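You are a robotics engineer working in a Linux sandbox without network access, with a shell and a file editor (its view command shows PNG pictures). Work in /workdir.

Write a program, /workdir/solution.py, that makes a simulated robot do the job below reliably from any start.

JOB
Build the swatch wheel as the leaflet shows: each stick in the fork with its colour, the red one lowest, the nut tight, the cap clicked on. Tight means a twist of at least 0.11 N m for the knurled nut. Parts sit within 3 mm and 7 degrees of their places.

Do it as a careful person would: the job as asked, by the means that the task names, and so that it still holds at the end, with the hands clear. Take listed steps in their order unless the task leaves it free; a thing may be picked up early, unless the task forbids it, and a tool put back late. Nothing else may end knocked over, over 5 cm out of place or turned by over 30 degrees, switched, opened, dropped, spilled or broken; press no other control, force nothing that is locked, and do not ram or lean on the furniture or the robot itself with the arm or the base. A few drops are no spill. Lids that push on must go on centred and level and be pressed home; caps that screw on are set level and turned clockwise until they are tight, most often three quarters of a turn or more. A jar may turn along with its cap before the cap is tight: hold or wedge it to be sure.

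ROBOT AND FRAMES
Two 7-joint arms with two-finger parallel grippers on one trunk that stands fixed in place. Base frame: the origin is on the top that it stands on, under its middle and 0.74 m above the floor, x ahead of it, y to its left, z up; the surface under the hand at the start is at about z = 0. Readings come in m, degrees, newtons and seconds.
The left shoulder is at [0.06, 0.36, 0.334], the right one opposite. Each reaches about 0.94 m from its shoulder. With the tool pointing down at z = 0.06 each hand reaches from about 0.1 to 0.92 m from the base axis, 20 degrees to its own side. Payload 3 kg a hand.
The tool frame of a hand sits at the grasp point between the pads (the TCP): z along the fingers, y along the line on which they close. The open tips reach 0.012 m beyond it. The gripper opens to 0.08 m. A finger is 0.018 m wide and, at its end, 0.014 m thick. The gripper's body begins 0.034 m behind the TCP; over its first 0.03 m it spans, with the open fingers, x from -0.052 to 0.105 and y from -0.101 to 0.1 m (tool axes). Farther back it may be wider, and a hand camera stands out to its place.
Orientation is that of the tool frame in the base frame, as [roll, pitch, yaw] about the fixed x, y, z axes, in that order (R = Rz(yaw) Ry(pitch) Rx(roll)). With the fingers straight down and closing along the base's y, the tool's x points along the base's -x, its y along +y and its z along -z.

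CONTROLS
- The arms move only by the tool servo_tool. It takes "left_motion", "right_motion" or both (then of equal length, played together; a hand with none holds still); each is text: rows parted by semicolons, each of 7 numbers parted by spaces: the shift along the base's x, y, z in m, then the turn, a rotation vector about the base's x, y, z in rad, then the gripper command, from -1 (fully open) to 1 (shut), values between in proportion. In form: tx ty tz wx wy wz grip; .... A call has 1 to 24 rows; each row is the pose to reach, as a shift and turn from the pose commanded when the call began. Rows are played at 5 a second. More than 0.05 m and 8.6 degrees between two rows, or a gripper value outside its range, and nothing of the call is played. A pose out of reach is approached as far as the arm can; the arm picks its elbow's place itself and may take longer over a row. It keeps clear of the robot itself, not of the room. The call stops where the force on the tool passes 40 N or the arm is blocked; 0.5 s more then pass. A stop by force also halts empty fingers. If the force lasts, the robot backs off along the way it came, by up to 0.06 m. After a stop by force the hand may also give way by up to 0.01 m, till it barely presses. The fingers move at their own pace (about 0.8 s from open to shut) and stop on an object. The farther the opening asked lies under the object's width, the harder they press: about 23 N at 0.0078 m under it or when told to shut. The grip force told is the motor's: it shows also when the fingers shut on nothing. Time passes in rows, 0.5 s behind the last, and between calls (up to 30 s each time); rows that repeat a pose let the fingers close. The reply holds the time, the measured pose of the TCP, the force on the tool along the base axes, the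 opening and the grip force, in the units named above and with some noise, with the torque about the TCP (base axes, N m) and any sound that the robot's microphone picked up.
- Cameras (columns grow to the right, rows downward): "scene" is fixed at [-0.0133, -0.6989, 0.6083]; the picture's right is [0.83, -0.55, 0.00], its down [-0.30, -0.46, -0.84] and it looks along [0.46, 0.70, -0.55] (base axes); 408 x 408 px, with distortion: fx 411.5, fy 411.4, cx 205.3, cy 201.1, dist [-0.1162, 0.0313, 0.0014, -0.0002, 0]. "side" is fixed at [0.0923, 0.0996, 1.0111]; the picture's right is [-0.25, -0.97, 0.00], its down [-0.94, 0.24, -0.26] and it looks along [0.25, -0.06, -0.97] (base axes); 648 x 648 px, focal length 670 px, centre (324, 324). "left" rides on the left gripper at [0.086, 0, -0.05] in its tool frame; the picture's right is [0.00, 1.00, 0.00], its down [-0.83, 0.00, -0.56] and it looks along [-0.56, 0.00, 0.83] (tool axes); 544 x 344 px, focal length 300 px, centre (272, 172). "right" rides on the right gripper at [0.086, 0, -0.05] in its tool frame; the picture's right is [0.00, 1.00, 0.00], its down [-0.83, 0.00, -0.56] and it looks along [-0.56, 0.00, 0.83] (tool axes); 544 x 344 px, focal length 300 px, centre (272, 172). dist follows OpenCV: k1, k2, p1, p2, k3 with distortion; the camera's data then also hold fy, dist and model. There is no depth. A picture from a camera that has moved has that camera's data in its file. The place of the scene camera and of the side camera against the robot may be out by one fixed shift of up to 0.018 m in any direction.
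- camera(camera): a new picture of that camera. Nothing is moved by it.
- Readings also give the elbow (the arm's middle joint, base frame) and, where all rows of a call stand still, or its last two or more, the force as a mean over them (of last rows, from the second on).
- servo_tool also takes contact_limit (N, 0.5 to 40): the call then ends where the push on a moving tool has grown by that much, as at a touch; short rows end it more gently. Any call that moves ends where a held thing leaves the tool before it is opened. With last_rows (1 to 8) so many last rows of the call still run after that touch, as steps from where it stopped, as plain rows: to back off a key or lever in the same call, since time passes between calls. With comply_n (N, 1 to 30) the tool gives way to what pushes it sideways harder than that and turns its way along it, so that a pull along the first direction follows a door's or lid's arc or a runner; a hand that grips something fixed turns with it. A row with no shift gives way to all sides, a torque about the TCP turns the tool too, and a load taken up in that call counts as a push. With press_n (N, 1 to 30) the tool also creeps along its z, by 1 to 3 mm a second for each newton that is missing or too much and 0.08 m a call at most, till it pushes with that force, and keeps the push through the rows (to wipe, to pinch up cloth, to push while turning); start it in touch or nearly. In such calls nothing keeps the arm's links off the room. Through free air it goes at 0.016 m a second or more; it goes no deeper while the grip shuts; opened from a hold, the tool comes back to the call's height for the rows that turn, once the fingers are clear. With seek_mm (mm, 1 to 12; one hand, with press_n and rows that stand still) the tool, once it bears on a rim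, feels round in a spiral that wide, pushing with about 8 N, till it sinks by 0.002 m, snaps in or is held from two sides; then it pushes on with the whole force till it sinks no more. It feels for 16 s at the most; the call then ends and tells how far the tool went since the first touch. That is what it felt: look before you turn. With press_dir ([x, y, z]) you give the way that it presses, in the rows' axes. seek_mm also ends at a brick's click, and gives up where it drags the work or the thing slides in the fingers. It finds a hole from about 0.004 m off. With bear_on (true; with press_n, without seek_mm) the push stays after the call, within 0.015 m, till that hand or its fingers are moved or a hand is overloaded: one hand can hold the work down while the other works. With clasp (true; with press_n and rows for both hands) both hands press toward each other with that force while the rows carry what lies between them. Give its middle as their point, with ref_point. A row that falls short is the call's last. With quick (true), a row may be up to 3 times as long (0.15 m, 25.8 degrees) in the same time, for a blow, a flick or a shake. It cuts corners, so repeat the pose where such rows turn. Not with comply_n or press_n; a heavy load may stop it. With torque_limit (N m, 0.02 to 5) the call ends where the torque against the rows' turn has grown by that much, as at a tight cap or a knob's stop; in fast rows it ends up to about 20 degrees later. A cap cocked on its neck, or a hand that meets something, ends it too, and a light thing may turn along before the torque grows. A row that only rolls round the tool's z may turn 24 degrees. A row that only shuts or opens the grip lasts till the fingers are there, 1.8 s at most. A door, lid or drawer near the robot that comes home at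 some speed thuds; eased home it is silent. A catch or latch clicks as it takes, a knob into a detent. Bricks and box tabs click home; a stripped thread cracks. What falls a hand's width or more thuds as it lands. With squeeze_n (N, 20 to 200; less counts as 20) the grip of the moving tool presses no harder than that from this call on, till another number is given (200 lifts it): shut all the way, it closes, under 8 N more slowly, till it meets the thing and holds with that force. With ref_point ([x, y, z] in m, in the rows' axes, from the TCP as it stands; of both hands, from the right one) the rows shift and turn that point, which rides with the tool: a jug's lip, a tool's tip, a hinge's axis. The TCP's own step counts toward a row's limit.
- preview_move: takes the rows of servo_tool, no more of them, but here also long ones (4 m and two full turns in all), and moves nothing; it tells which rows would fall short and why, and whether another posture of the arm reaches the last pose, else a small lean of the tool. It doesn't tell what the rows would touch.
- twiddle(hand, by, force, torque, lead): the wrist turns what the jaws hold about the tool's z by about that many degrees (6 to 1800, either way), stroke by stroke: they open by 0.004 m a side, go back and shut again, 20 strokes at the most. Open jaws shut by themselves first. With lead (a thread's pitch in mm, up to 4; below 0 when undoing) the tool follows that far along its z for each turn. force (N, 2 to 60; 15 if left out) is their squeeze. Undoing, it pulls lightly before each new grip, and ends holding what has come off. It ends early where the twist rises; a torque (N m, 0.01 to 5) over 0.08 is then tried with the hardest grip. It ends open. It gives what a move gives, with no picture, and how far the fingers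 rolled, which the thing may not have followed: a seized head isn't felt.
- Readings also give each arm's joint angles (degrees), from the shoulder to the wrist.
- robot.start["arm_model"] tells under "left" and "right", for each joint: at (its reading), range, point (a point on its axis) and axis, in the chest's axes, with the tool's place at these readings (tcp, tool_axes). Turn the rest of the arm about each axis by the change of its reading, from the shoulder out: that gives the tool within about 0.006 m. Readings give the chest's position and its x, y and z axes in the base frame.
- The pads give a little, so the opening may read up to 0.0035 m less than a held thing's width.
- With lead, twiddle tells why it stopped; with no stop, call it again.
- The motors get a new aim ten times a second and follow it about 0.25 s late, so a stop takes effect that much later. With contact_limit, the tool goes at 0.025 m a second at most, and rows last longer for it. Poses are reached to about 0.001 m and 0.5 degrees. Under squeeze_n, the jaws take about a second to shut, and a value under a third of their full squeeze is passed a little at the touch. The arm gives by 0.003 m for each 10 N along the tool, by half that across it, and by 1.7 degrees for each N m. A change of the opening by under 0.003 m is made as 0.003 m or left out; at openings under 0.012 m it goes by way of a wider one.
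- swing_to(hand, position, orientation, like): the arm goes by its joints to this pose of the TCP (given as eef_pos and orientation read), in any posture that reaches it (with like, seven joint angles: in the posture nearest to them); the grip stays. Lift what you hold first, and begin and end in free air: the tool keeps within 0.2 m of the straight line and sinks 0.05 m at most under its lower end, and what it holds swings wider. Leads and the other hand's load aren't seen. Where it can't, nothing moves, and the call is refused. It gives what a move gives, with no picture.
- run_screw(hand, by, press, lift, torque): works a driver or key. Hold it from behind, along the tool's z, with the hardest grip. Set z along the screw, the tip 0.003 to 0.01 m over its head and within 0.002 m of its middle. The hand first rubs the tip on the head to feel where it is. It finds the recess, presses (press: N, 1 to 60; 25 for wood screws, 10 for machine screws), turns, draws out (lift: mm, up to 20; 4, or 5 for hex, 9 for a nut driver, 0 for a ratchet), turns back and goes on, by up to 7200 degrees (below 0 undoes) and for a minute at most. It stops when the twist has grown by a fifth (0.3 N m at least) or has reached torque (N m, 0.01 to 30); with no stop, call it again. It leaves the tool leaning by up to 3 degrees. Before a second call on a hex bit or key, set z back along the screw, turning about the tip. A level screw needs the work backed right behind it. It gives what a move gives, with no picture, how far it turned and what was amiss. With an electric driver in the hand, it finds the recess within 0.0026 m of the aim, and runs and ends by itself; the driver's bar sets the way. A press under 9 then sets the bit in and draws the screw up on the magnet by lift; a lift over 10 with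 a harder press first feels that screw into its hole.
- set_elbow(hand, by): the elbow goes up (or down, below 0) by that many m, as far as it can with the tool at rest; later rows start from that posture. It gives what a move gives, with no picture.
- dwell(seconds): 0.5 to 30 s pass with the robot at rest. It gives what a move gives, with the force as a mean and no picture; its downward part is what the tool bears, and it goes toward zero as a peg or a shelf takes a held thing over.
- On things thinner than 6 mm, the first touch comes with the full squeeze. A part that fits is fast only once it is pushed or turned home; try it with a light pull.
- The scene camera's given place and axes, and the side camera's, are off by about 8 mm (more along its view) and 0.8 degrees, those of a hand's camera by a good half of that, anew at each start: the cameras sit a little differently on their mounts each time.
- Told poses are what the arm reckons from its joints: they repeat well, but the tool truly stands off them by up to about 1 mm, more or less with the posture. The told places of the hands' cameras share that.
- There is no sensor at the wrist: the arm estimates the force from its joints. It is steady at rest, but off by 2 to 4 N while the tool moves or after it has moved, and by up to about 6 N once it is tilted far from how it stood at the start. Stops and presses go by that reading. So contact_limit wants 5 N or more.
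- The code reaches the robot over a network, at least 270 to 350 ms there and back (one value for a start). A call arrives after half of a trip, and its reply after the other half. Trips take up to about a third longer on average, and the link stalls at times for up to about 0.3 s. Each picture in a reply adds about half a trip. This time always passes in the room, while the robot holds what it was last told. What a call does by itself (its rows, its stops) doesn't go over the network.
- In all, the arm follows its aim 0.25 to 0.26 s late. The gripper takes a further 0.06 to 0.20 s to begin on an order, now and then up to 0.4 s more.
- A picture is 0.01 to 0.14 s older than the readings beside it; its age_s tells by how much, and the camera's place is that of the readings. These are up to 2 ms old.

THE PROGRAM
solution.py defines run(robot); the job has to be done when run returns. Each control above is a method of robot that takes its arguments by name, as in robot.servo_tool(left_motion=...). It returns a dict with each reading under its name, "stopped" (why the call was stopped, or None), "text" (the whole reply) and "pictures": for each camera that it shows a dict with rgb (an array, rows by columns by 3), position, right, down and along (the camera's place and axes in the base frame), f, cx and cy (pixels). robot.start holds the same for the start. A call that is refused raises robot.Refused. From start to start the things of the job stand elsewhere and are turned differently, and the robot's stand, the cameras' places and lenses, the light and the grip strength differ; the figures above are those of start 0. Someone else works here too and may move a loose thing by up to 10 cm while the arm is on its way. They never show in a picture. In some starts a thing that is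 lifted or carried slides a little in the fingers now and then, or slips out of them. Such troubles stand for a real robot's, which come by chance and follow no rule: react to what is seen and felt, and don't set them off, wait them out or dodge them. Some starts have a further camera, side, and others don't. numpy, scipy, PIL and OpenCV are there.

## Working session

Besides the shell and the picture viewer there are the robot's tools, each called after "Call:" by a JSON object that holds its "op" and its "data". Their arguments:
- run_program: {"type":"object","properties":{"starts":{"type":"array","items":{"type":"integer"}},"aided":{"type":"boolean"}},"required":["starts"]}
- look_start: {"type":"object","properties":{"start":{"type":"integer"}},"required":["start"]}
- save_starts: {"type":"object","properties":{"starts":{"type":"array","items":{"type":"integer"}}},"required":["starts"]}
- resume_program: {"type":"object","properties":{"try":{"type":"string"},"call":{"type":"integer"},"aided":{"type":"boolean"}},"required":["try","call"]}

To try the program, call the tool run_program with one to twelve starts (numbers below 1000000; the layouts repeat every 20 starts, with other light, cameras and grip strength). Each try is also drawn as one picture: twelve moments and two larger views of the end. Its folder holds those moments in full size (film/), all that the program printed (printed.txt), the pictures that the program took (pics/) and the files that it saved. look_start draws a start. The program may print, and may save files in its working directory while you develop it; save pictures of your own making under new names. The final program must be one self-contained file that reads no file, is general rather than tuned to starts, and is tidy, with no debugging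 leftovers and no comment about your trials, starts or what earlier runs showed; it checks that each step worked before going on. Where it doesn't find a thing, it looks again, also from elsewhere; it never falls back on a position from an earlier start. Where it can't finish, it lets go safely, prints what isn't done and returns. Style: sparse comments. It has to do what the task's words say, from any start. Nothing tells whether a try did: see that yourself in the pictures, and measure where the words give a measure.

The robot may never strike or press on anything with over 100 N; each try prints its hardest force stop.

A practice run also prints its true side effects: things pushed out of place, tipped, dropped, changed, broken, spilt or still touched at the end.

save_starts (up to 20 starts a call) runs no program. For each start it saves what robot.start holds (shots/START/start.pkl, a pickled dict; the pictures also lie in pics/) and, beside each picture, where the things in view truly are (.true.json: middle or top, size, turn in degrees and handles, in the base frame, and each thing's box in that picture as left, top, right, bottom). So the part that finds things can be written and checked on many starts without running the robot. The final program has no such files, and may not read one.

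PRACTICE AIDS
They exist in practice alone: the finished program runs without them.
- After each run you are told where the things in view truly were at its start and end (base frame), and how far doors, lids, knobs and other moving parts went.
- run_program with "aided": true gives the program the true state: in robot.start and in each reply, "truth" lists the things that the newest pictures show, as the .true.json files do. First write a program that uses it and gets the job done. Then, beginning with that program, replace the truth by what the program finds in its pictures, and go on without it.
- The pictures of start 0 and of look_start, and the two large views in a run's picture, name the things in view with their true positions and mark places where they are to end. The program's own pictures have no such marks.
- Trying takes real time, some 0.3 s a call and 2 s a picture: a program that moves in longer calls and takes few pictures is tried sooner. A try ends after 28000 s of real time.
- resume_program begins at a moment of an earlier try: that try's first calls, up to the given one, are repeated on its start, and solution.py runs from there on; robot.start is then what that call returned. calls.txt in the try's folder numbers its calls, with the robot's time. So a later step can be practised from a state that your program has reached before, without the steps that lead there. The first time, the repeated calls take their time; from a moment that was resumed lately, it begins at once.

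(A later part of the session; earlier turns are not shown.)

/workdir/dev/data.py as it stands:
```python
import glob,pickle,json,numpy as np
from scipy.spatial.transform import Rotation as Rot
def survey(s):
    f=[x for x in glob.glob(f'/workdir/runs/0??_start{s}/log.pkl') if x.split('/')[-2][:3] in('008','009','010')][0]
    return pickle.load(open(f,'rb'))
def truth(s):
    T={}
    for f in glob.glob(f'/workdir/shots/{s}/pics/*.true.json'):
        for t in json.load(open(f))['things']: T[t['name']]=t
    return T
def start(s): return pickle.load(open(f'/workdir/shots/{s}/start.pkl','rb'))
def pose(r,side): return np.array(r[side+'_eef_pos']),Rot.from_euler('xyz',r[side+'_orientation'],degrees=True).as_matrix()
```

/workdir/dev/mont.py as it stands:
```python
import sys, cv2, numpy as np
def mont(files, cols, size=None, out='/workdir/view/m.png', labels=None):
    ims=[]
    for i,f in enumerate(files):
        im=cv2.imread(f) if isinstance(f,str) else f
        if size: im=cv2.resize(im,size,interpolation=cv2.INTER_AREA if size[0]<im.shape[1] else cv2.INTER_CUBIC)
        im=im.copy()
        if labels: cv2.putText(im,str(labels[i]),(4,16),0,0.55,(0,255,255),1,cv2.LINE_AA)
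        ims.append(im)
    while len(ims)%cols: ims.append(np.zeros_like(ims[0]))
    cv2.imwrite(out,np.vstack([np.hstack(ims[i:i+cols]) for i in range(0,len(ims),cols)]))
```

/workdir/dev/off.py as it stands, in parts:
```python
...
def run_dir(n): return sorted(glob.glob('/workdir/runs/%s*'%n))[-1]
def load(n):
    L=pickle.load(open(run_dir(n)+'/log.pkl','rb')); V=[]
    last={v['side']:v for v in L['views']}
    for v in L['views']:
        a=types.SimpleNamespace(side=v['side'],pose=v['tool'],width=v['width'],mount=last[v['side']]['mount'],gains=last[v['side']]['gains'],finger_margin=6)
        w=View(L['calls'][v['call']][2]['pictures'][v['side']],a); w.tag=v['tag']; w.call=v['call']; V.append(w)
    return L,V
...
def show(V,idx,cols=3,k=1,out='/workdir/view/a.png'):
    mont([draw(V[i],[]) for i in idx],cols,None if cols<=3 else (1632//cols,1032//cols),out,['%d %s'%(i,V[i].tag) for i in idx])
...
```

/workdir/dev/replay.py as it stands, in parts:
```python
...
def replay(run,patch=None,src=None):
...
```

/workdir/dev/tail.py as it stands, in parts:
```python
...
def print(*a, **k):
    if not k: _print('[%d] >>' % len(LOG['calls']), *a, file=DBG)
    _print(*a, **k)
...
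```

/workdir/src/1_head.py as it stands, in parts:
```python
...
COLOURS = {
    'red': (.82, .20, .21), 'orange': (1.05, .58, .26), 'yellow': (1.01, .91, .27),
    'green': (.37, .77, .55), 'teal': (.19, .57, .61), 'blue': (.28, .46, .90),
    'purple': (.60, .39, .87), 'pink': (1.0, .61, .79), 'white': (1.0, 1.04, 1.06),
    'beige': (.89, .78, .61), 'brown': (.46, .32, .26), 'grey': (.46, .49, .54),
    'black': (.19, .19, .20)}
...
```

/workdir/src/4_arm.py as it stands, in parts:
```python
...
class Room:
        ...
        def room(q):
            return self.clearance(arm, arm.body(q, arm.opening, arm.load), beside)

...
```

```bash
cd /workdir; cat dev/off.py; cut -c1-190 runs/038_start104/dbg.txt | grep -v '^ \[' | grep -v '^ *\[\[' | head -150
```

```text
import sys,glob,pickle,time,types; sys.path.insert(0,'/workdir/dev')
import numpy as np, cv2
dbg=dbg_view=lambda *a,**k:None
for f in sorted(glob.glob('/workdir/src/[1-8]*.py')): exec(compile(open(f).read(),f,'exec'))
from data import survey,truth,start
from mont import mont
np.set_printoptions(precision=2,suppress=True,linewidth=170)
def told_pose(r,side):
    T=shift(*r[side+'_eef_pos']); T[:3,:3]=Rotation.from_euler('xyz',r[side+'_orientation'],degrees=True).as_matrix(); return T
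def told_cam(p):
    T=shift(*p['position']); T[:3,:3]=Rotation.from_matrix(np.c_[p['right'],p['down'],p['along']]).as_matrix(); return T
def old_views(log):
    arms={}; out=[]
    for l in log:
        side=l['side']; pic=l['pic'] if 'pic' in l else l['pictures'][side]; T=told_pose(l['arm'],side)
        if side not in arms:
            m=np.median(pic['rgb'].reshape(-1,3),0)/TABLE_TINT
            arms[side]=types.SimpleNamespace(mount=inv(T)@told_cam(pic),gains=(m.mean()/m).astype('float32'),finger_margin=50,side=side)
        a=arms[side]; a.pose=T; a.width=l['arm'][side+'_gripper_width']; out.append(View(pic,a))
    return out
def draw(view,items,k=1,crop=None,rot=True):
    im=cv2.resize((255*(np.clip(view.image(),0,255)/255)**.8).astype('uint8')[:,:,::-1],None,fx=k,fy=k,interpolation=cv2.INTER_CUBIC)
    for P,col in items:
        for u,v in (view.project(P)+.5)*k-.5:
            if 0<=u<im.shape[1]-1 and 0<=v<im.shape[0]-1: im[int(round(v)),int(round(u))]=col
    if crop is not None:
        u,v=((view.project(np.array(crop[0]))+.5)*k).astype(int); im=cv2.getRectSubPix(im,crop[1],(float(u),float(v)))
    return cv2.rotate(im,cv2.ROTATE_180) if rot else im
def run_dir(n): return sorted(glob.glob('/workdir/runs/%s*'%n))[-1]
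def load(n):
    L=pickle.load(open(run_dir(n)+'/log.pkl','rb')); V=[]
    last={v['side']:v for v in L['views']}
    for v in L['views']:
        a=types.SimpleNamespace(side=v['side'],pose=v['tool'],width=v['width'],mount=last[v['side']]['mount'],gains=last[v['side']]['gains'],finger_margin=6)
        w=View(L['calls'][v['call']][2]['pictures'][v['side']],a); w.tag=v['tag']; w.call=v['call']; V.append(w)
    return L,V
def pts(T,o): return apply(T,o[:,:3])
def show(V,idx,cols=3,k=1,out='/workdir/view/a.png'):
    mont([draw(V[i],[]) for i in idx],cols,None if cols<=3 else (1632//cols,1032//cols),out,['%d %s'%(i,V[i].tag) for i in idx])
def recal(L,V,B=None,upto=None,verbose=False):
    B=L['base'] if B is None else B
    for side in ('left','right'):
        W=[v for v in V if v.arm.side==side]; seen=[]
        for v in W:
            if upto is not None and v.call>upto: continue
            b,sh=fit_base(v,B,loose=True)
            if sh>.75 and v.colours(pts(b,base_outline(v,b,())))[1].mean()>.55: seen.append((v.tool,inv(v.camera)@b))
        told=W[0].arm.mount
        def misses(x):
            rows=[x[:3]/.01,x[3:6]/.015,x[8:9]/.0002]
            for tool,base in seen:
                e=inv(placed(x[6:9],x[9]))@tool@nudged(told,x)@base; far=length(base[:3,3])**2
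                rows+=[e[:3,3]/(.0003+far*np.array([.003,.003,.008])),rotvec(e)/(.015,.015,.003)]
            return np.concatenate(rows)
        f=least_squares(misses,np.r_[np.zeros(6),B[:3,3],yaw_of(B)],loss='soft_l1',x_scale=[.001]*9+[.1])
        if verbose: print(side,len(seen),f.x[:9]*1e3,'cost %.1f'%f.cost)
        for v in W: v.arm.mount=nudged(told,f.x)
    return placed((*f.x[6:8],0),f.x[9])
def zoom(v,c,outl,size=270,span=.04):
    k=size/(span*300/length(v.eye-c)); im=draw(v,[],k,(c,(size,size)),rot=False)
    for P,col in outl:
        for u in (v.project(P)-v.project(c))*k+(size-1)/2: cv2.circle(im,tuple(int(round(a)) for a in u),1,col,-1)
    return cv2.rotate(im,cv2.ROTATE_180)
def zpart(v,kind,T,**k): return zoom(v,middle_of(kind,T),[(pts(T,part_outline(kind,apply(inv(T),v.eye))),(0,0,255))],**k)
[0]   l [461.3 317.3 297.6] w 0.0799 F [0. 0. 0.] q [  3.  -22.8   3.  147.8   1.4  55.    4.9] 
[0]   r [ 626.3 -179.1  308.4] w 0.0799 F [0. 0. 0.] q [ 12.1   9.2   5.9 110.4  -1.1  60.5  18.5] 
[0] ==== STEP survey
[1]   l [431.  317.5 390.1] w 0.0799 F [-0.3 -1.1  0.1] q [  3.2 -33.4   2.8 142.2   1.6  71.1   5.1] 
[2]   r [ 595.9 -178.9  390. ] w 0.0799 F [-0.1  0.6 -0.7] q [ 12.3   1.    6.4 108.6  -0.1  70.3  18.8] 
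[3]   r [ 279.5 -420.   699.7] w 0.0799 F [-1.7 -1.2  1.4] q [-13.4 -39.9  -0.8  97.1  -0.5 122.6 -59.2] 
[4]   l [379.5 330.1 412.7] w 0.0799 F [ 0.8 -1.2  0.1] q [  2.8 -22.6   0.9 127.8   2.3 104.5   3.4] 
[5]   l [379.5 330.1 412.6] w 0.0799 F [ 0.9 -1.2  0.1] q [  2.8 -22.5   0.9 127.8   2.3 104.5   3.4] 
[6] view 0 view_from
[7]   l [279.9 420.  699.5] w 0.0799 F [-0.5 -0.8 -0.9] q [-13.3 -39.7  -0.7  97.   -0.7 122.7 -59.2] 
[8]   r [ 379.1 -330.7  413.5] w 0.0799 F [-1.8  0.1  0.7] q [  3.5 -22.6   0.2 127.7   2.2 104.7   3.6] 
[9]   r [ 379.1 -330.9  414. ] w 0.0799 F [-1.9  0.   0.5] q [  3.5 -22.6   0.2 127.6   2.1 104.8   3.7] 
[10] view 1 view_from
[11]   r [ 280.  -420.1  700.3] w 0.0799 F [-1.1 -1.4  0.3] q [-13.2 -39.8  -1.   97.   -0.4 122.6 -59.3] 
[12]   l [349.3  49.1 413.5] w 0.0799 F [ 1.1 -0.7 -0.5] q [ 36.8  -9.6   1.1 116.2  18.1  97.4  36.4] 
[13]   l [349.5  49.9 413.3] w 0.0799 F [ 1.1 -0.2 -0.5] q [ 36.8  -9.6   1.1 116.3  18.1  97.4  36.2] 
[14] view 2 view_from
[15]   l [279.6 420.  699.7] w 0.0799 F [-0.1 -1.3 -0.7] q [-13.6 -39.7  -0.6  97.   -0.6 122.8 -59.2] 
[16]   r [348.8 -50.5 413.5] w 0.0799 F [0.1 1.  0.6] q [ 36.3  -9.8   1.5 116.5  18.1  97.4  36.2] 
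[17]   r [349.1 -50.8 413.8] w 0.0799 F [0.  1.  0.5] q [ 36.2  -9.9   1.5 116.5  18.1  97.4  36.1] 
[18] view 3 view_from
[19]   r [374.2 -48.1 270.8] w 0.0799 F [-1.9  2.  -0.3] q [ 35.2   0.    2.2 126.4  17.9  78.3  29.8] 
[20]   r [373.5 -48.6 271.5] w 0.0799 F [-1.7  1.4  0.7] q [ 35.3  -0.4   2.3 126.7  17.4  78.   30.2] 
[21] view 4 view_from
[22]   r [373.6 -89.1 111.4] w 0.0799 F [-1.3  3.   0.5] q [ 33.1  13.3   1.9 136.4  19.2  56.2  20.5] 
[23]   r [373.3 -88.9 111.3] w 0.0799 F [-1.4  3.1  0.2] q [ 33.3  13.3   1.9 136.5  19.   56.1  20.8] 
[24] view 5 view_from
[25]   r [311.8 -53.1 126.9] w 0.0799 F [-0.3 -0.6 -0.4] q [ 43.2  -1.    7.5 157.1  -0.4  23.7  31.2] 
[26]   r [312.1 -53.3 126.7] w 0.0799 F [-0.3 -0.6 -0.3] q [ 43.2  -0.9   7.5 157.   -0.1  23.8  30.9] 
[27] view 6 view_from
[28]   r [320.2 -33.9 123.4] w 0.0799 F [-2.8 -0.3 -0.7] q [ 51.    4.6   1.6 147.7 -10.5  35.9 -28.9] 
[29]   r [320.2 -34.1 123.3] w 0.0799 F [-2.7 -0.2 -0.7] q [ 51.    4.6   1.6 147.8 -10.5  35.9 -28.7] 
[30] view 7 view_from
[31]   r [329.  -53.  127.8] w 0.0799 F [-0.3 -0.5  0.6] q [  44.1    0.5    4.6  154.8   -0.2   24.9 -121.3] 
[32]   r [328.9 -53.  127.8] w 0.0799 F [-0.2 -0.6  0.6] q [  44.1    0.5    4.6  154.8   -0.2   24.9 -121.2] 
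[33] view 8 view_from
[34]   r [294.9 -96.  140.4] w 0.0799 F [ 0.6  0.4 -0.2] q [ 52.2 -10.2 -10.7 167.2 -66.1  13.2 -85. ] 
[35]   r [295.  -96.  140.2] w 0.0799 F [ 0.6  0.3 -0.2] q [ 52.2 -10.2 -10.7 167.2 -65.9  13.3 -85.2] 
[36] view 9 view_from
[37]   r [299.5  26.4 300.4] w 0.0799 F [-0.7 -2.3 -1.1] q [  57.7  -18.9    4.1  147.7  -22.7   40.8 -112.3] 
[38]   r [299.5  26.4 300.3] w 0.0799 F [-0.9 -2.4 -1.1] q [  57.8  -18.9    4.1  147.7  -22.7   40.8 -112.2] 
[39] view 10 view_from
[39] calibration right [ -1.83  -2.63  -4.35   0.95  -5.37   1.52 320.08 -50.17   0.03] 
[40]   r [ 289.6 -197.   520.1] w 0.0799 F [-0.7  0.7 -0.4] q [ 39.3 -49.6   3.6 134.2 -10.7  94.  -69.6] 
[41]   r [ 280.  -420.3  700. ] w 0.0799 F [-0.1  0.  -2.1] q [-13.2 -39.7  -0.9  97.   -0.5 122.7 -59.1] 
[42]   l [349.5  49.7 412.7] w 0.0799 F [-1.5  0.1  0.5] q [ 36.7  -9.5   1.2 116.3  18.1  97.5  36.3] 
[43]   l [349.5  50.  412.7] w 0.0799 F [-1.3 -0.2  0.5] q [ 36.7  -9.6   1.2 116.3  18.1  97.5  36.2] 
[44] view 11 view_from
[45]   l [279.9 420.2 699.7] w 0.0799 F [ 0.5 -2.1 -0.2] q [-13.6 -39.8  -0.8  97.1  -0.2 122.6 -59.3] 
[46]   r [371.1 -45.9 274.6] w 0.0799 F [-0.6  2.2 -1.6] q [ 31.8  -0.5   6.2 126.5  17.7  78.5  30.6] 
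[47]   r [371.3 -46.2 274.8] w 0.0799 F [-0.7  2.  -1.8] q [ 31.7  -0.6   6.2 126.5  17.7  78.5  30.5] 
[48] view 12 view_from
[49]   r [374.  -88.6 111.8] w 0.0799 F [-0.8  1.9 -0.9] q [ 29.6  13.5   5.4 136.2  18.1  56.3  21.5] 
[50]   r [374.2 -88.6 111.9] w 0.0799 F [-0.8  1.9 -0.9] q [ 29.7  13.5   5.4 136.2  18.   56.2  21.6] 
[51] view 13 view_from
[52]   r [311.4 -53.3 126.9] w 0.0799 F [-0.7 -1.7 -0.5] q [ 39.7  -1.   11.  157.2   0.1  23.6  30.7] 
[53]   r [311.5 -53.2 126.8] w 0.0799 F [-0.7 -1.4 -0.5] q [ 39.7  -1.   11.1 157.1   0.3  23.8  30.6] 
[54] view 14 view_from
[55]   r [319.4 -36.2 123. ] w 0.0799 F [-3.1  0.   0.5] q [ 50.8   4.4   1.7 148.2 -10.7  35.8 -28.3] 
[56]   r [319.5 -36.2 123. ] w 0.0799 F [-3.2  0.1  0.5] q [ 50.8   4.4   1.7 148.1 -10.7  35.8 -28.2] 
[57] view 15 view_from
[58]   r [329.7 -52.4 127.4] w 0.0799 F [-2.1 -0.6 -0.4] q [  44.     0.7    4.7  154.7    0.2   24.7 -121.5] 
[59]   r [329.6 -52.3 127.4] w 0.0799 F [-2.1 -0.5 -0.3] q [  44.     0.6    4.7  154.7    0.2   24.7 -121.4] 
[60] view 16 view_from
[61]   r [296.1 -95.8 140.3] w 0.0799 F [ 0.2 -1.7  0.7] q [ 49.9 -10.   -8.5 167.2 -65.6  12.8 -85.5] 
[62]   r [295.8 -95.8 140.2] w 0.0799 F [ 0.3 -2.   0.9] q [ 49.9 -10.   -8.5 167.2 -65.4  12.8 -85.6] 
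[63] view 17 view_from
[64]   r [299.6  27.5 300.3] w 0.0799 F [ 0.9 -2.1 -0.2] q [  57.5  -18.8    4.3  147.6  -22.3   40.7 -112.7] 
[65]   r [300.   27.2 299.9] w 0.0799 F [ 0.8 -2.1 -0.2] q [  57.5  -18.8    4.3  147.6  -22.3   40.6 -112.6] 
[66] view 18 view_from
[66] calibration right [ -1.78  -2.34  -4.23   1.95  -5.26   2.21 320.06 -50.09  -0.  ] 
[67]   r [ 290.1 -196.7  520.1] w 0.0799 F [-0.5 -0.4  0.1] q [ 39.3 -49.6   3.5 134.2 -10.6  93.9 -69.6] 
[68]   r [ 279.8 -420.8  700. ] w 0.0799 F [ 0.8  0.4 -1.1] q [-13.5 -39.8  -0.8  97.1  -0.5 122.5 -59.2] 
[69]   l [326.4 185.7 502.2] w 0.0799 F [-1.3 -0.6  0.2] q [ 27.6 -36.7  -1.6 127.2  10.9  98.6  -0.2] 
[70]   l [371.9 -49.3 264.9] w 0.0799 F [-1.4 -0.7 -0.2] q [ 42.1  10.2   3.6 114.5  20.1  77.3  37.6] 
[71]   l [372.1 -48.9 264.8] w 0.0799 F [-0.7 -1.1 -0.1] q [ 42.   10.1   3.6 114.6  20.1  77.2  37.4] 
[72] view 19 view_from
[73]   l [370.4  -8.9 103.9] w 0.0799 F [ 0.1 -1.8  0.1] q [ 40.1  21.7   3.8 124.8  21.9  57.2  28.1] 
[74]   l [370.2  -8.9 104. ] w 0.0799 F [ 0.  -1.8  0. ] q [ 40.1  21.6   3.8 124.9  21.8  57.1  28.2] 
[75] view 20 view_from
[76]   l [311.4 -45.6 120.2] w 0.0799 F [-0.3  0.   0.7] q [ 54.2  10.5   3.8 141.9  -2.   27.7  39.9] 
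[77]   l [311.4 -45.5 120. ] w 0.0799 F [-0.2  0.1  0.8] q [ 54.2  10.5   3.9 141.9  -1.8  27.8  39.8] 
[78] view 21 view_from
[79]   l [321.7 -62.7 114.9] w 0.0799 F [ 0.1 -0.4 -0.1] q [ 58.9  16.3   0.4 131.7  -8.   40.8 -24.2] 
[80]   l [321.6 -62.8 114.7] w 0.0799 F [ 0.2 -0.5 -0.3] q [ 58.9  16.3   0.4 131.7  -8.   40.8 -24.1] 
[81] view 22 view_from
[82]   l [330.1 -49.7 119.2] w 0.0799 F [-1.  -1.  -0.6] q [  53.4   12.3    3.   139.4   -1.3   28.4 -112.6] 
[83]   l [330.1 -49.7 119. ] w 0.0799 F [-1.  -1.  -0.6] q [  53.4   12.3    3.   139.3   -1.3   28.4 -112.5] 
[84] view 23 view_from
[85]   l [297.9  -7.4 132.1] w 0.0799 F [-0.2 -0.5  0.8] q [ 61.9   2.9  -7.4 152.8 -54.8  16.5 -83.3] 
[86]   l [298.1  -7.4 132. ] w 0.0799 F [-0.3 -0.5  0.9] q [ 61.9   2.9  -7.3 152.8 -54.6  16.6 -83.4] 
[87] view 24 view_from
[88]   l [ 302.  -130.3  292.2] w 0.0799 F [-1.3 -0.6  0.7] q [  66.1   -1.8    1.1  130.1  -24.7   43.6 -105.9] 
[89]   l [ 302.1 -130.1  291.7] w 0.0799 F [-1.2 -0.6  0.7] q [  66.1   -1.8    1.   130.3  -24.8   43.4 -105.8] 
[90] view 25 view_from
[90] calibration left [ -1.79   2.49 -10.45   3.2   -4.57   1.74 320.15 -49.98  -0.01] 
[90] leaflet [ 0.49 -0.02  0.  ] 0.0
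[90] found white [251. 163.  17.] green [242. 132.  17.] blue [269. 224.  17.] yellow [287. 286.  17.] red [260. 193.  17.] beige [ 254. -339.   17.] pink [ 306. -420.   17.] purple [ 221. -
[90] ==== STEP ready collar
[90] ==== STEP ready red
[90] ==== STEP ready orange
[90] >> Setback: the orange stick cannot be reached
[91]   l [291.3 145.5 515.5] w 0.0799 F [-0.6 -1.  -0.7] q [ 47.  -42.3   2.8 130.3 -11.   92.9 -61.6] 
[92]   l [280.  420.1 700.3] w 0.0799 F [ 0.4 -1.6 -1.5] q [-13.3 -39.8  -0.8  97.   -0.4 122.6 -59.4] 
[93]   r [ 323.1 -311.7  199.1] w 0.0799 F [-1.4  4.2  0.2] q [  5.4  -6.5   1.4 148.1   5.   83.2   3.9] 
[94]   r [ 323.1 -311.7  199.4] w 0.0799 F [-1.8  4.1  0.5] q [  5.4  -6.5   1.4 148.    5.   83.3   4. ] 
[95] view 26 view_from
[95] search found orange [ 237.28 -312.75   17.08]
[95] ==== STEP ready yellow
[95] >> Setback: the yellow stick cannot be reached
[96]   r [ 318.1 -310.   199.2] w 0.0799 F [-1.4  3.6 -0.2] q [  5.6  -7.2   1.6 148.9   5.2  83.2   4.2] 
[97]   r [ 318.3 -310.   199.3] w 0.0799 F [-1.4  3.6 -0.3] q [  5.6  -7.2   1.6 148.8   5.2  83.2   4.1] 
[98] view 27 view_from
[98] search found yellow [ 237.34 -312.87   17.08]
[98] ==== STEP ready green
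[98] ==== STEP ready teal
[98] ==== STEP ready blue
[98] >> Setback: the blue stick cannot be reached
[99]   r [ 293.2 -366.9  211.5] w 0.0799 F [-1.6  3.9 -1. ] q [ -1.1 -28.   -0.2 163.5  -0.6  72.3  -0.7] 
[100]   r [ 293.4 -366.6  211.5] w 0.0799 F [-1.4  4.1 -1. ] q [ -1.  -27.9  -0.2 163.4  -0.6  72.4  -0.6] 
[101] view 28 view_from
[101] search found blue [ 273.62 -366.74    1.2 ]
[101] >> Setback: the blue stick cannot be reached
[102]   r [ 296.1 -364.   211.2] w 0.0799 F [-1.5  2.6 -1. ] q [ -0.8 -27.3   0.  163.   -0.3  72.3  -0.3] 
[103]   r [ 296.1 -364.   211.3] w 0.0799 F [-1.5  2.6 -1.1] q [ -0.8 -27.4   0.  163.   -0.3  72.3  -0.4] 
[104] view 29 view_from
[104] search found blue [ 273.73 -366.81    1.18]
[104] >> Setback: the blue stick cannot be reached
[104] ==== STEP ready purple
[104] >> Setback: the purple stick cannot be reached
[105]   r [ 276.4 -219.6  199.9] w 0.0799 F [-2.6  3.2 -1.2] q [ 34.8  -8.2   2.5 149.9  -5.5  83.   -5. ] 
[106]   r [ 276.5 -220.   199.9] w 0.0799 F [-2.6  3.4 -1.1] q [ 34.7  -8.2   2.5 149.9  -5.4  83.   -5. ] 
[107] view 30 view_from
[107] search found purple [ 219.78 -286.     16.87]
[107] ==== STEP ready pink
[107] ==== STEP ready white
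[107] ==== STEP ready beige
[107] >> Setback: the beige stick cannot be reached
[108]   r [ 277.  -343.5  211.2] w 0.0799 F [-1.7  2.7 -1. ] q [  2.5 -31.2   0.5 166.    2.   73.4   1.9] 
[109]   r [ 276.7 -343.2  211.4] w 0.0799 F [-1.6  2.8 -1.1] q [  2.6 -31.3   0.5 166.    1.9  73.4   1.9] 
[110] view 31 view_from
[110] search found beige [ 256.   -339.43    1.12]
[110] >> Setback: the beige stick cannot be reached
[111]   r [ 278.6 -336.5  211.4] w 0.0799 F [-1.4  0.3 -1.1] q [  3.3 -30.7   1.1 165.6   2.7  73.3   2.6] 
[112]   r [ 278.7 -336.7  211.5] w 0.0799 F [-1.6  0.2 -1. ] q [  3.3 -30.7   1.1 165.6   2.7  73.2   2.6] 
[113] view 32 view_from
[113] search found beige [ 255.91 -339.84    1.07]
[113] >> Setback: the beige stick cannot be reached
[113] ==== STEP ready brown
[113] >> Setback: the brown stick cannot be reached
```

```bash
cd /workdir; for s in 103 107 108 109 111 106 110; do echo "## $s"; grep -E "held collar|slid collar|entry|PLAN collar|part collar" runs/038_start$s/dbg.txt | awk '/PLAN collar/{p=$0} {a[NR]=$0} END{for(i=1;i<=NR;i++) if (a[i] ~ /held collar|slid/ || (a[i] ~ /entry/ && n++<2) || a[i] ~ /part collar|PLAN/) print a[i]}' | tr -s ' ' | cut -c1-150 | tail -9; done
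```

```text
## 103
[175] part collar [ 250.38 -134.33 -0.01] [-0.28 -0.32 -0. ] 0.6993
[177] part collar [ 250.34 -134.15 -0.06] [-0.04 0.18 -0.05] 0.6026
[184] held collar [0. 0.25 0.02] [-0. 0.09 -0. ] 0.7346 [-0.98 0.23 0.44] [-0.07 2.06 -0. ] 0.8421
[186] held collar [0.06 0.27 0.11] [-0.01 0.05 0. ] 0.6074 [-1.98 0.23 1.23] [-0.06 1.21 -0. ] 0.8323
[186] >> slid collar
[188] entry [-0.08 0.09 80.22]
[190] held collar [ 0.13 0.03 -0.06] [ 0. 0.05 -0. ] 0.7354 [ 1.5 0.03 -1.04] [-0.01 0.97 -0. ] 0.7732
[192] held collar [ 0.03 0.04 -0.05] [-0. 0.08 0. ] 0.7862 [ 0.15 0.03 -0.34] [-0.04 1.52 -0. ] 0.8591
[195] entry [-1.66 -0.2 32.24]
## 107
[173] PLAN collar left 0.21 lean 0 [ 0. 0. 14.] [ 71.81 -4.58 -0.01 165.08 0. 19.5 -128.2 ] [ 63. 21.99 0. 122.55 0. 35.46 63.01]
[180] part collar [169.46 26.86 -0.04] [ 0.02 0.22 -0.04] 0.6865
[182] part collar [169.26 26.78 -0.07] [-0.2 -0.08 -0.03] 0.6191
[189] held collar [ 0.25 -0.02 0.13] [-0. 0.09 -0. ] 0.5764 [ 0.05 -0. 0.08] [-0.01 1.86 0. ] 0.7302
[189] >> slid collar
[191] held collar [-0.14 0. 0.03] [-0. -0.01 0. ] 0.8296 [-1.26 -0.05 0.67] [-0.02 0.47 0. ] 0.8765
[193] entry [ 0.18 -0.1 73.92]
[496] entry [ 0.08 -0.05 74.32]
## 108
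[173] part collar [209.24 60.33 -0.07] [-1.06 0.03 -0.07] 0.8083
[175] part collar [209.38 60.28 -0.11] [ 0.14 -0.06 -0.04] 0.7111
[182] held collar [ 0.1 -0.14 0.05] [-0. 0.14 -0. ] 0.7189 [-0.26 -0.15 0.16] [-0.01 1.4 -0. ] 0.8175
[184] held collar [-0.12 -0.16 0.06] [ 0. 0.02 -0. ] 0.7292 [-1.34 -0.23 0.74] [-0.04 1.82 0. ] 0.9109
[184] >> slid collar
[186] entry [-0.04 -0.32 78.61]
[188] held collar [ 0.2 0.02 -0.01] [-0. 0.06 0. ] 0.8144 [ 0.85 0.06 -0.42] [-0. 0.21 -0. ] 0.7931
[190] held collar [0.11 0.02 0. ] [-0.01 0.12 0. ] 0.8663 [-0. 0.01 0.02] [-0.03 0.54 0. ] 0.8661
[193] entry [-0.94 -0.67 31.68]
## 109
[116] part collar [273.67 86.08 -0.03] [ 0.01 -0.41 -0.03] 0.8383
[118] part collar [273.8 86.51 -0.11] [ 0.13 0.43 -0.08] 0.7597
[125] held collar [0.41 0.02 0.3 ] [-0. 0.11 0. ] 0.7508 [-0.41 0.05 0.67] [-0.05 1.72 -0. ] 0.8512
[127] held collar [0.23 0.03 0.25] [-0. 0.03 -0. ] 0.781 [-1.04 0.09 1. ] [-0.06 2. -0. ] 0.9848
[127] >> slid collar
[129] entry [ 0.06 -0.3 79.14]
[131] held collar [ 0.13 -0.02 -0.01] [-0. 0.1 -0. ] 0.8558 [ 0.48 -0.05 -0.25] [-0.04 0.4 -0. ] 0.8558
[133] held collar [ 0.04 -0.03 0.03] [-0. 0.08 -0. ] 0.9304 [-0.26 -0.01 0.17] [-0.03 0.47 0. ] 0.9293
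[136] entry [-0.6 0.46 32.02]
## 111
[151] part collar [291.47 125.17 -0.04] [-0.47 -0.25 -0.04] 0.7188
[153] part collar [291.48 125.25 -0.02] [0.01 0.08 0.02] 0.6255
[160] held collar [0.16 0.02 0.06] [-0. 0.11 -0. ] 0.6103 [ 0.1 0.02 -0.09] [ 0.02 1.37 -0. ] 0.6343
[162] held collar [-0.19 0.01 0.01] [-0. -0.01 0. ] 0.6089 [-1.59 0.05 0.8 ] [-0.01 1.96 -0. ] 0.8241
[162] >> slid collar
[164] entry [-0.31 -0.06 78.81]
[166] held collar [ 0.06 0.03 -0.02] [-0. 0.04 -0. ] 0.6254 [ 1.03 0.02 -0.54] [-0.02 0.02 -0. ] 0.6371
[168] held collar [0.01 0.03 0. ] [-0. 0.02 0. ] 0.714 [-0. 0.02 -0.02] [-0.01 0.22 0. ] 0.7072
[171] entry [-0.88 0.23 32.36]
## 106
[103] PLAN collar right 0.05 lean 0 [ 0. 0. 14.] [ 70.16 21.54 -0. 125.35 -0. 33.11 70.16] [ 34.03 -3.4 -0. 160.93 0. 22.48 34.03]
[107] part collar [249.35 166.03 -0.02] [-0.67 -0.44 -0.02] 0.8153
[109] part collar [249.26 166.59 -0.1 ] [-0.08 0.56 -0.08] 0.7624
[116] held collar [0.32 0.14 0.21] [-0. 0.08 0. ] 0.7164 [-0.11 0.14 0.31] [-0.04 1.8 0. ] 0.7329
[118] held collar [0.1 0.16 0.14] [-0. -0.01 -0. ] 0.78 [-1.41 0.15 1.09] [-0.02 2.39 0. ] 0.9153
[120] entry [ 0.27 -0.2 74.72]
[425] entry [ 0.15 -0.14 74.49]
## 110
[140] PLAN collar right 0.13 lean 0 [ 0. 0. 14.] [ 71.76 23.57 -0. 121.94 -0.01 34.49 -28.23] [ 45.06 5.12 -0. 149.24 -0.01 25.63 45.08]
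[144] part collar [240.83 185.79 -0.03] [ 0.71 -0.61 -0.01] 0.7987
[146] part collar [240.72 186.16 -0.06] [-0.11 0.37 -0.03] 0.7941
[153] held collar [0.03 0.01 0.05] [-0. 0.05 0. ] 0.7121 [-0.65 0. 0.34] [-0.01 1.39 -0. ] 0.7573
[155] held collar [-0.13 -0.01 -0.01] [-0. 0.07 0. ] 0.7561 [-1.33 -0.02 0.67] [-0.02 2.09 0. ] 0.8971
[157] entry [-0.19 -0.01 74.77]
[468] entry [-0.15 -0.47 78.3 ]
```

```bash
cd /workdir; awk '/STEP orange/,/STEP yellow/' runs/038_start108/dbg.txt | tr -s ' ' | sed 's/ q \[.*\] / /' | cut -c1-170 | head -75
```

```text
[218] ==== STEP orange
[218] PLAN orange right 0.0 lean 0 [40. 0. 8.] [ 13.4 -2.97 0.01 160.17 -0.14 22.98 -15.7 ] [ 50.11 3.98 -0. 151.15 -0.01 24.88 -102.14]
[219] r [ 428.2 -272.5 125. ] w 0.0158 F [2. 0.9 2.7] 
[220] r [ 428.2 -272.6 125.1] w 0.0187 F [2. 0.8 2.7] 
[221] view 47 take
[221] stick orange [ 0.78 0.44 -0.11] 0.9815 [0.94 0.54 0.28]
[222] r [ 428.4 -271.9 49.3] w 0.0187 F [ 1. -0.8 2.3] 
[223] view 48 take
[223] stick orange [-0. -0.12 0.32] 0.93 [0.86 0.54 0.39]
[224] r [ 428. -272.2 25.6] w 0.0187 F [2.2 0.1 0.4] 
[225] r [ 428. -272. 25.1] w 0.0098 F [ 2.7 -0.9 -0.2] 
[226] r [ 427.7 -271.7 44.9] w 0.0098 F [ 1.6 0.6 -0.1] 
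[227] r [ 428.2 -272.7 125.1] w 0.0098 F [0.2 0.4 0.3] 
[228] r [334.6 -31.2 123.1] w 0.0098 F [ 1.7 -0.3 -0.1] 
[229] r [334.8 -31.4 123.1] w 0.0098 F [ 2.1 -0.5 0.3] 
[230] view 49 thread_stick
[230] held orange [ 0.43 -0.02 0.23] [ 0.06 -0.02 0. ] 0.6167 [-0.49 -0.15 1.58] [-0.27 1.32 0. ] 0.6195
[230] base [369.95 -49.74 0.11] [ 0. 0. -0.1] 0.9298
[231] r [334.7 -31.5 94.4] w 0.0098 F [ 2.5 -0.6 3.7] 
[232] view 50 thread_stick
[232] held orange [ 0.49 -0.08 0.25] [ 0. -0.04 0. ] 0.6082 [-0.01 -0.11 1.01] [0.12 0.6 0.11] 0.6289
[233] r [334.9 -31.4 90.1] w 0.0098 F [3.3 0.3 2.9] 
[233] hover [ 0.33 0.01 81.94]
[234] r [335.3 -31.6 82.3] w 0.0098 F [ 0.7 -0.4 2.1] 
[235] view 51 ring_is_on
[235] tipped [ 3. -2.] 0.3156 0.4137
[236] r [334.4 -31.5 93.9] w 0.0098 F [-1.5 -1.1 0.4] 
[237] r [335.2 -31.6 122.7] w 0.0098 F [ 2.3 -1.4 -0.2] 
[238] view 52 thread_stick
[238] held orange [-0.07 0.03 0.08] [ 0.07 -0.05 -0. ] 0.6333 [-0.82 -0.05 1.13] [-0.07 0.92 0. ] 0.6333
[238] base [370.02 -49.75 -0.1 ] [0. 0. 0.09] 0.9446
[239] r [335. -31.8 93.6] w 0.0098 F [-0.4 -1.2 1.4] 
[240] view 53 thread_stick
[240] held orange [-0.01 -0.02 0.07] [ 0.05 -0.04 0.03] 0.6108 [-0.46 -0.02 0.71] [ 0.16 0. -0.05] 0.6036
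[241] r [335.3 -32. 90.2] w 0.0098 F [ 0.1 -1.4 2.2] 
[241] hover [-0.1 0.59 82.66]
[242] r [335. -31.8 82.3] w 0.0098 F [2.1 0.2 3.2] 
[243] view 54 ring_is_on
[243] tipped [ 3. -5.] 0.1783 0.2573
[244] r [334.7 -32. 93.6] w 0.0098 F [ 0.4 2. -0.7] 
[245] r [334.6 -31.7 122.7] w 0.0098 F [ 0.9 -0.4 2.2] 
[246] view 55 thread_stick
[246] held orange [-0.12 0.01 0.08] [ 0.09 -0.05 -0. ] 0.6333 [-0.8 -0.07 1.02] [ 0.04 0.97 -0. ] 0.65
[246] base [369.68 -49.93 0.16] [ 0. 0. -0.04] 0.9595
[247] r [334.6 -31.9 93.8] w 0.0098 F [2.8 0.9 2.2] 
[248] view 56 thread_stick
[248] held orange [-0.04 -0.03 0.07] [ 0.08 -0.04 -0.25] 0.5833 [-0.59 -0.02 0.82] [-0.15 -0.53 -0.28] 0.6122
[249] r [334.5 -31.3 89.6] w 0.0098 F [ 1.7 -1.1 1.8] 
[249] hover [ 0.19 -0.55 81.81]
[250] r [333.9 -31.4 82.5] w 0.0098 F [ 1.3 -0.9 2.5] 
[251] view 57 ring_is_on
[251] tipped [-0.5 -5. ] 0.1838 0.2709
[252] r [333.7 -31.7 93.8] w 0.0098 F [ 0.6 -1.1 1.5] 
[253] r [334.8 -31.8 122.4] w 0.0098 F [ 2.2 0.3 -0.8] 
[254] view 58 thread_stick
[254] held orange [-0.1 0.04 0.06] [ 0.08 -0.05 -0. ] 0.65 [-0.71 -0.03 0.9 ] [-0.01 0.94 -0.01] 0.65
[254] base [369.99 -49.9 0.18] [ 0. 0. -0.05] 0.9193
[255] r [334.8 -32.1 93.9] w 0.0098 F [ 2.5 -0.4 1.3] 
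[256] view 59 thread_stick
[256] held orange [-0.05 0.01 0.06] [ 0.06 -0.04 0.12] 0.617 [-0.25 0.04 0.33] [-0.02 -1.32 0.05] 0.6191
[257] r [335.7 -31.7 89.7] w 0.0098 F [1.2 0.1 1.8] 
[257] hover [-0.75 -0.11 82.02]
[258] r [335.7 -31.7 86.3] w 0.0098 F [ 1.6 -0.5 0.9] stopped in row 4 (right hand): the force on the tool changed by as much as was asked; the commanded pose now lies on
[259] view 60 ring_is_on
[259] tipped [2. 0.] 0.3621 0.3551
[260] r [335.6 -31.9 98.4] w 0.0098 F [ 1.7 -0.6 -0.5] 
[261] r [334.8 -32.4 122.3] w 0.0098 F [ 0.9 0.2 -0.5] 
[262] view 61 thread_stick
[262] held orange [-0.03 0.05 0.09] [ 0.08 -0.06 -0. ] 0.65 [ 3.65 -0.1 -4.87] [ -0.01 -12.32 0.03] 0.3414
[262] base [370.02 -50.06 0.03] [ 0. 0. -0.01] 0.9398
[263] r [335.3 -31.8 93.7] w 0.0098 F [-0.4 0.2 2.9] 
[264] view 62 thread_stick
[264] held orange [0.03 0.02 0.08] [ 0.06 -0.05 -0.06] 0.641 [-0.17 0.04 0.35] [ 0.04 -1.27 -0.02] 0.6379
[265] r [334. -31. 89.7] w 0.0098 F [ 0.1 -0.6 2.3] 
[265] hover [ 1.17 -0.66 82.25]
```

```bash
cd /workdir/dev; python3 - <<'E'
from off import *
L,V=load('038_start108')
show(V,[49,50,51,53,54,57])
E
```

```text
(no output)
```

View /workdir/view/a.png

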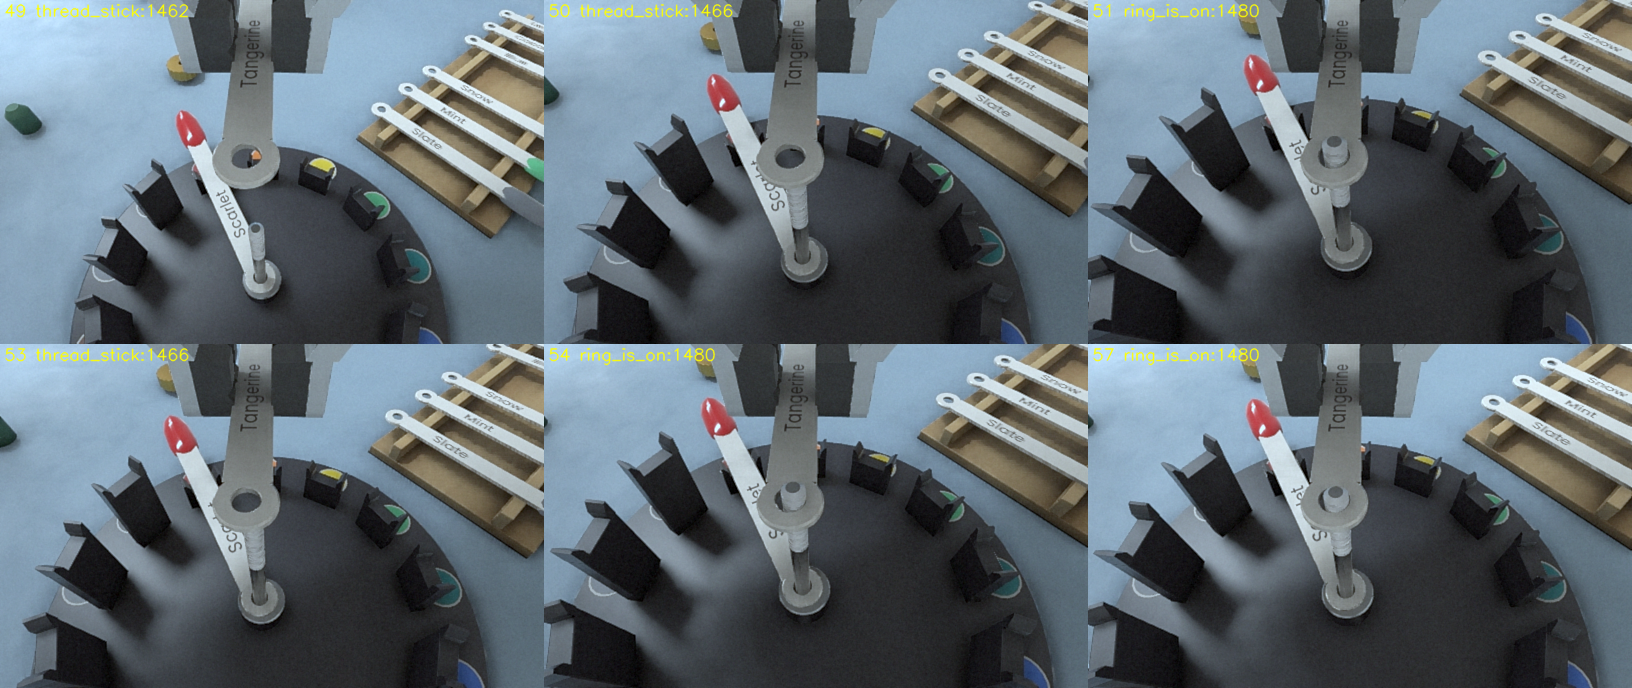

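```bash
cd /workdir/dev; cat replay.py; cat t22.py | head -40; cat t4.py; nproc; free -g | head -2; du -sh ../runs; df -h /workdir | tail -1
```

```text
import pickle,glob,types,os
def replay(run,patch=None,src=None):
    d=sorted(glob.glob('/workdir/runs/%s*'%run))[-1]; L=pickle.load(open(d+'/log.pkl','rb'))
    g={'__name__':'sol'}; exec(compile(open(src or d+'/solution.py').read(),'sol','exec'),g)
    class R:
        class Refused(Exception): pass
        start=L['start']; i=0
        def __getattr__(s,name):
            def call(**kw):
                nm,_,r=L['calls'][R.i]; R.i+=1; assert nm==name,(R.i,nm,name)
                if isinstance(r,str): raise R.Refused(r)
                return r
            return call
    if patch: patch(g)
    os.chdir('/tmp'); g['run'](R()); return g
from t4 import *
s=int(sys.argv[1]); name=sys.argv[2]
job=make(s); room=job.room; P=job.planner
room.stack=ORDER.index(name)
print('base',room.base[:2,3],'leaf',room.leaflet[:2,3],yaw_of(room.leaflet),'stick',room.loose[name][:2,3],yaw_of(room.loose[name]))
way_up = apply(room.loose[name], points_of(name)) + (0, 0, 0.01)
print('wayup',room.sticks_gap(way_up, room.placed_sticks()).min())
for arm in room.arms:
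  for lean in (0,10,20,30,36):
    g=stick_grasp(.04,lean); T=room.loose[name]@g.pose
    h=hand_body(T,.019); Pp=h[:,:3]
    pk=room.reach(arm,[above(T),T],.019,name)
    poses=threading_poses(room.base,room.stack,inv(T)@room.loose[name]); pl=room.reach(arm,poses,.016,name)
    print(arm.side,lean,pk and round(pk[1],1),pl and round(pl[1],1),'things %.4f wheel %.4f leaf %.4f robot %.4f'%tuple((g_-h[:,3]).min() for g_ in (room.things_gap(Pp,name),room.wheel_gap(Pp),room.leaflet_gap(Pp),room.robot_gap(arm,h))))
from off import *
W=pickle.load(open('/workdir/dev/world.pkl','rb'))
def make(s):
    rb=types.SimpleNamespace(start=start(s)); job=Job(rb); room=job.room; T=truth(s)
    room.base=placed((*W[s]['base'][:2,3],0),180); room.leaflet=W[s]['leaf']
    room.loose={n.split()[0]:placed((*t['centre'][:2],.017),t['yaw'])@shift(-.0555) for n,t in T.items() if 'stick' in n}
    room.racks=list(room.loose.values())
    room.loose.update({n.split()[1]:shift(*t['centre'][:2]) for n,t in T.items() if 'stick' not in n})
    if W[s]['cap'] is not None and room.leaflet_gap(W[s]['cap'][None,:3,3])[0]>0: room.loose['cap']=at_rest('cap',W[s]['cap'])
    return job
def desc(p): return '%s%d%s%s(%.1f)'%(p.arm.side[0],p.grasp.lean,'s'*p.grasp.shallow,'@%.0f'%(p.grasp.pose[0,3]*1e3) if p.grasp.pose[0,3]>.01 and p.cost>3 else '',p.cost)
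if __name__=='__main__':
  for s in map(int,sys.argv[1:]) if sys.argv[1:] else range(20):
    t0=time.time(); job=make(s); room=job.room; P=job.planner; out=[]
    for name in ['collar']+ORDER+['washer','nut','cap']:
        if name not in room.loose: continue
        o=[]
        for _ in range(4):
            plan=P.fitting(name)
            if plan and plan.cost<5: break
            lies=name in PROFILES and not is_upright(room.loose[name])
            move=lies and P.standing(name) or P.moving(name)
            if not move or (plan and plan.cost<move.cost+3): break
            held=inv(footing(name,room.loose[name])@move.grasp.pose)@room.loose[name]
            room.loose[name]=at_rest(name,move.goal@held); o.append(desc(move)+'>%s'%(room.loose[name][:2,3]*100).round().astype(int))
        if o or not plan or plan.cost>3: out.append('| %s %s %s'%(name,' '.join(o),desc(plan) if plan else 'NONE!!'))
    print(s,' '.join(out),'%.0fs'%(time.time()-t0),flush=True)
2
               total        used        free      shared  buff/cache   available
Mem:               3           0           2           0           0           3
3.4G	../runs
/dev/vda        252G  4.9G   77G   7% /
```

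```bash
cd /workdir/dev; cat > collect.py <<'E'
import sys,os,pickle,glob,io,contextlib,numpy as np
from replay import replay
def collect(run):
    out=[]
    def patch(g):
        dv=g['dbg_view']; st={}
        init=g['Job'].__init__
        def i2(s,r): init(s,r); st['job']=s
        g['Job'].__init__=i2
        def dbg_view(v):
            f=sys._getframe(2); room=st['job'].room; a=v.arm
            if a.holds and st.get('g') is not a.grasp: st['g'],st['prior']=a.grasp,a.held.copy()
            if not a.holds: st['g']=None
            out.append(dict(i=len(g['LOG']['views']),tag=f.f_code.co_name,holds=a.holds,held=None if a.held is None else a.held.copy(),prior=st.get('prior'),lean=a.grasp and a.grasp.lean,
                base=room.base,stack=room.stack,loose=dict(room.loose),racks=list(room.racks),leaflet=room.leaflet,stopped=a.reply.get('stopped')))
            g['LOG']['views'].append({})
        g['dbg_view']=dbg_view
    with contextlib.redirect_stdout(io.StringIO()) as f: replay(run,patch)
    if 'Traceback' in f.getvalue() or 'Error' in f.getvalue(): print(run,f.getvalue()[-300:])
    pickle.dump(out,open('/workdir/runs/%s/states.pkl'%run,'wb')); print(run,len(out),flush=True)
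for r in sys.argv[1:]: collect(r)
E
ls -d ../runs/03[3-8]*; (python3 collect.py 036_start101 036_start102 036_start105 036_start115 038_start103 038_start104 & python3 collect.py 038_start106 038_start107 038_start108 038_start109 038_start110 038_start111; wait)
```

```text
../runs/033_start0
../runs/034_start0
../runs/035_start101
../runs/035_start102
../runs/035_start105
../runs/035_start115
../runs/036_start101
../runs/036_start102
../runs/036_start105
../runs/036_start115
../runs/037_start102
../runs/038_start103
../runs/038_start104
../runs/038_start106
../runs/038_start107
../runs/038_start108
../runs/038_start109
../runs/038_start110
../runs/038_start111
038_start106 142
036_start101 151
036_start102 153
038_start107 154
036_start105 161
036_start115 159
038_start108 145
038_start103 161
038_start109 149
038_start110 150
038_start111 154
Still running in the background as job /tmp/bash_jobs.1000/a3a7ac70aa33 (pid 6480).
```

```bash
cd /workdir/dev; kill -- -$(cat /tmp/bash_jobs.1000/a3a7ac70aa33/pid) 2>/dev/null; cat >> off.py <<'E'
def states(n):
    L,V=load(n); S=pickle.load(open(run_dir(n)+'/states.pkl','rb'))
    for v,s in zip(V,S): v.s=types.SimpleNamespace(**s); v.run=n; v.arm.holds,v.arm.held=s['holds'],s['held']
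    return L,V
RUNS=['036_start101','036_start102','036_start105','036_start115']+['038_start%d'%s for s in (103,106,107,108,109,110,111)]
E
python3 - <<'E'
from off import *
D=[]
for r in RUNS:
    L,V=states(r)
    for v in V:
        if v.s.holds: v.rgb=v.rgb.astype('uint8'); D.append(dict(v.__dict__))
pickle.dump(D,open('held.pkl','wb')); print(len(D),Counter((d['s'].tag,d['s'].holds in COLOURS) for d in D))
E
cat >> off.py <<'E'
def dataset(f='/workdir/dev/held.pkl'):
    out=[]
    for d in pickle.load(open(f,'rb')):
        v=object.__new__(View); v.__dict__.update(d); out.append(v)
    return out
E
```

```text
578 Counter({('thread_stick', True): 323, ('ring_is_on', True): 161, ('put_on_pin', False): 94})
```

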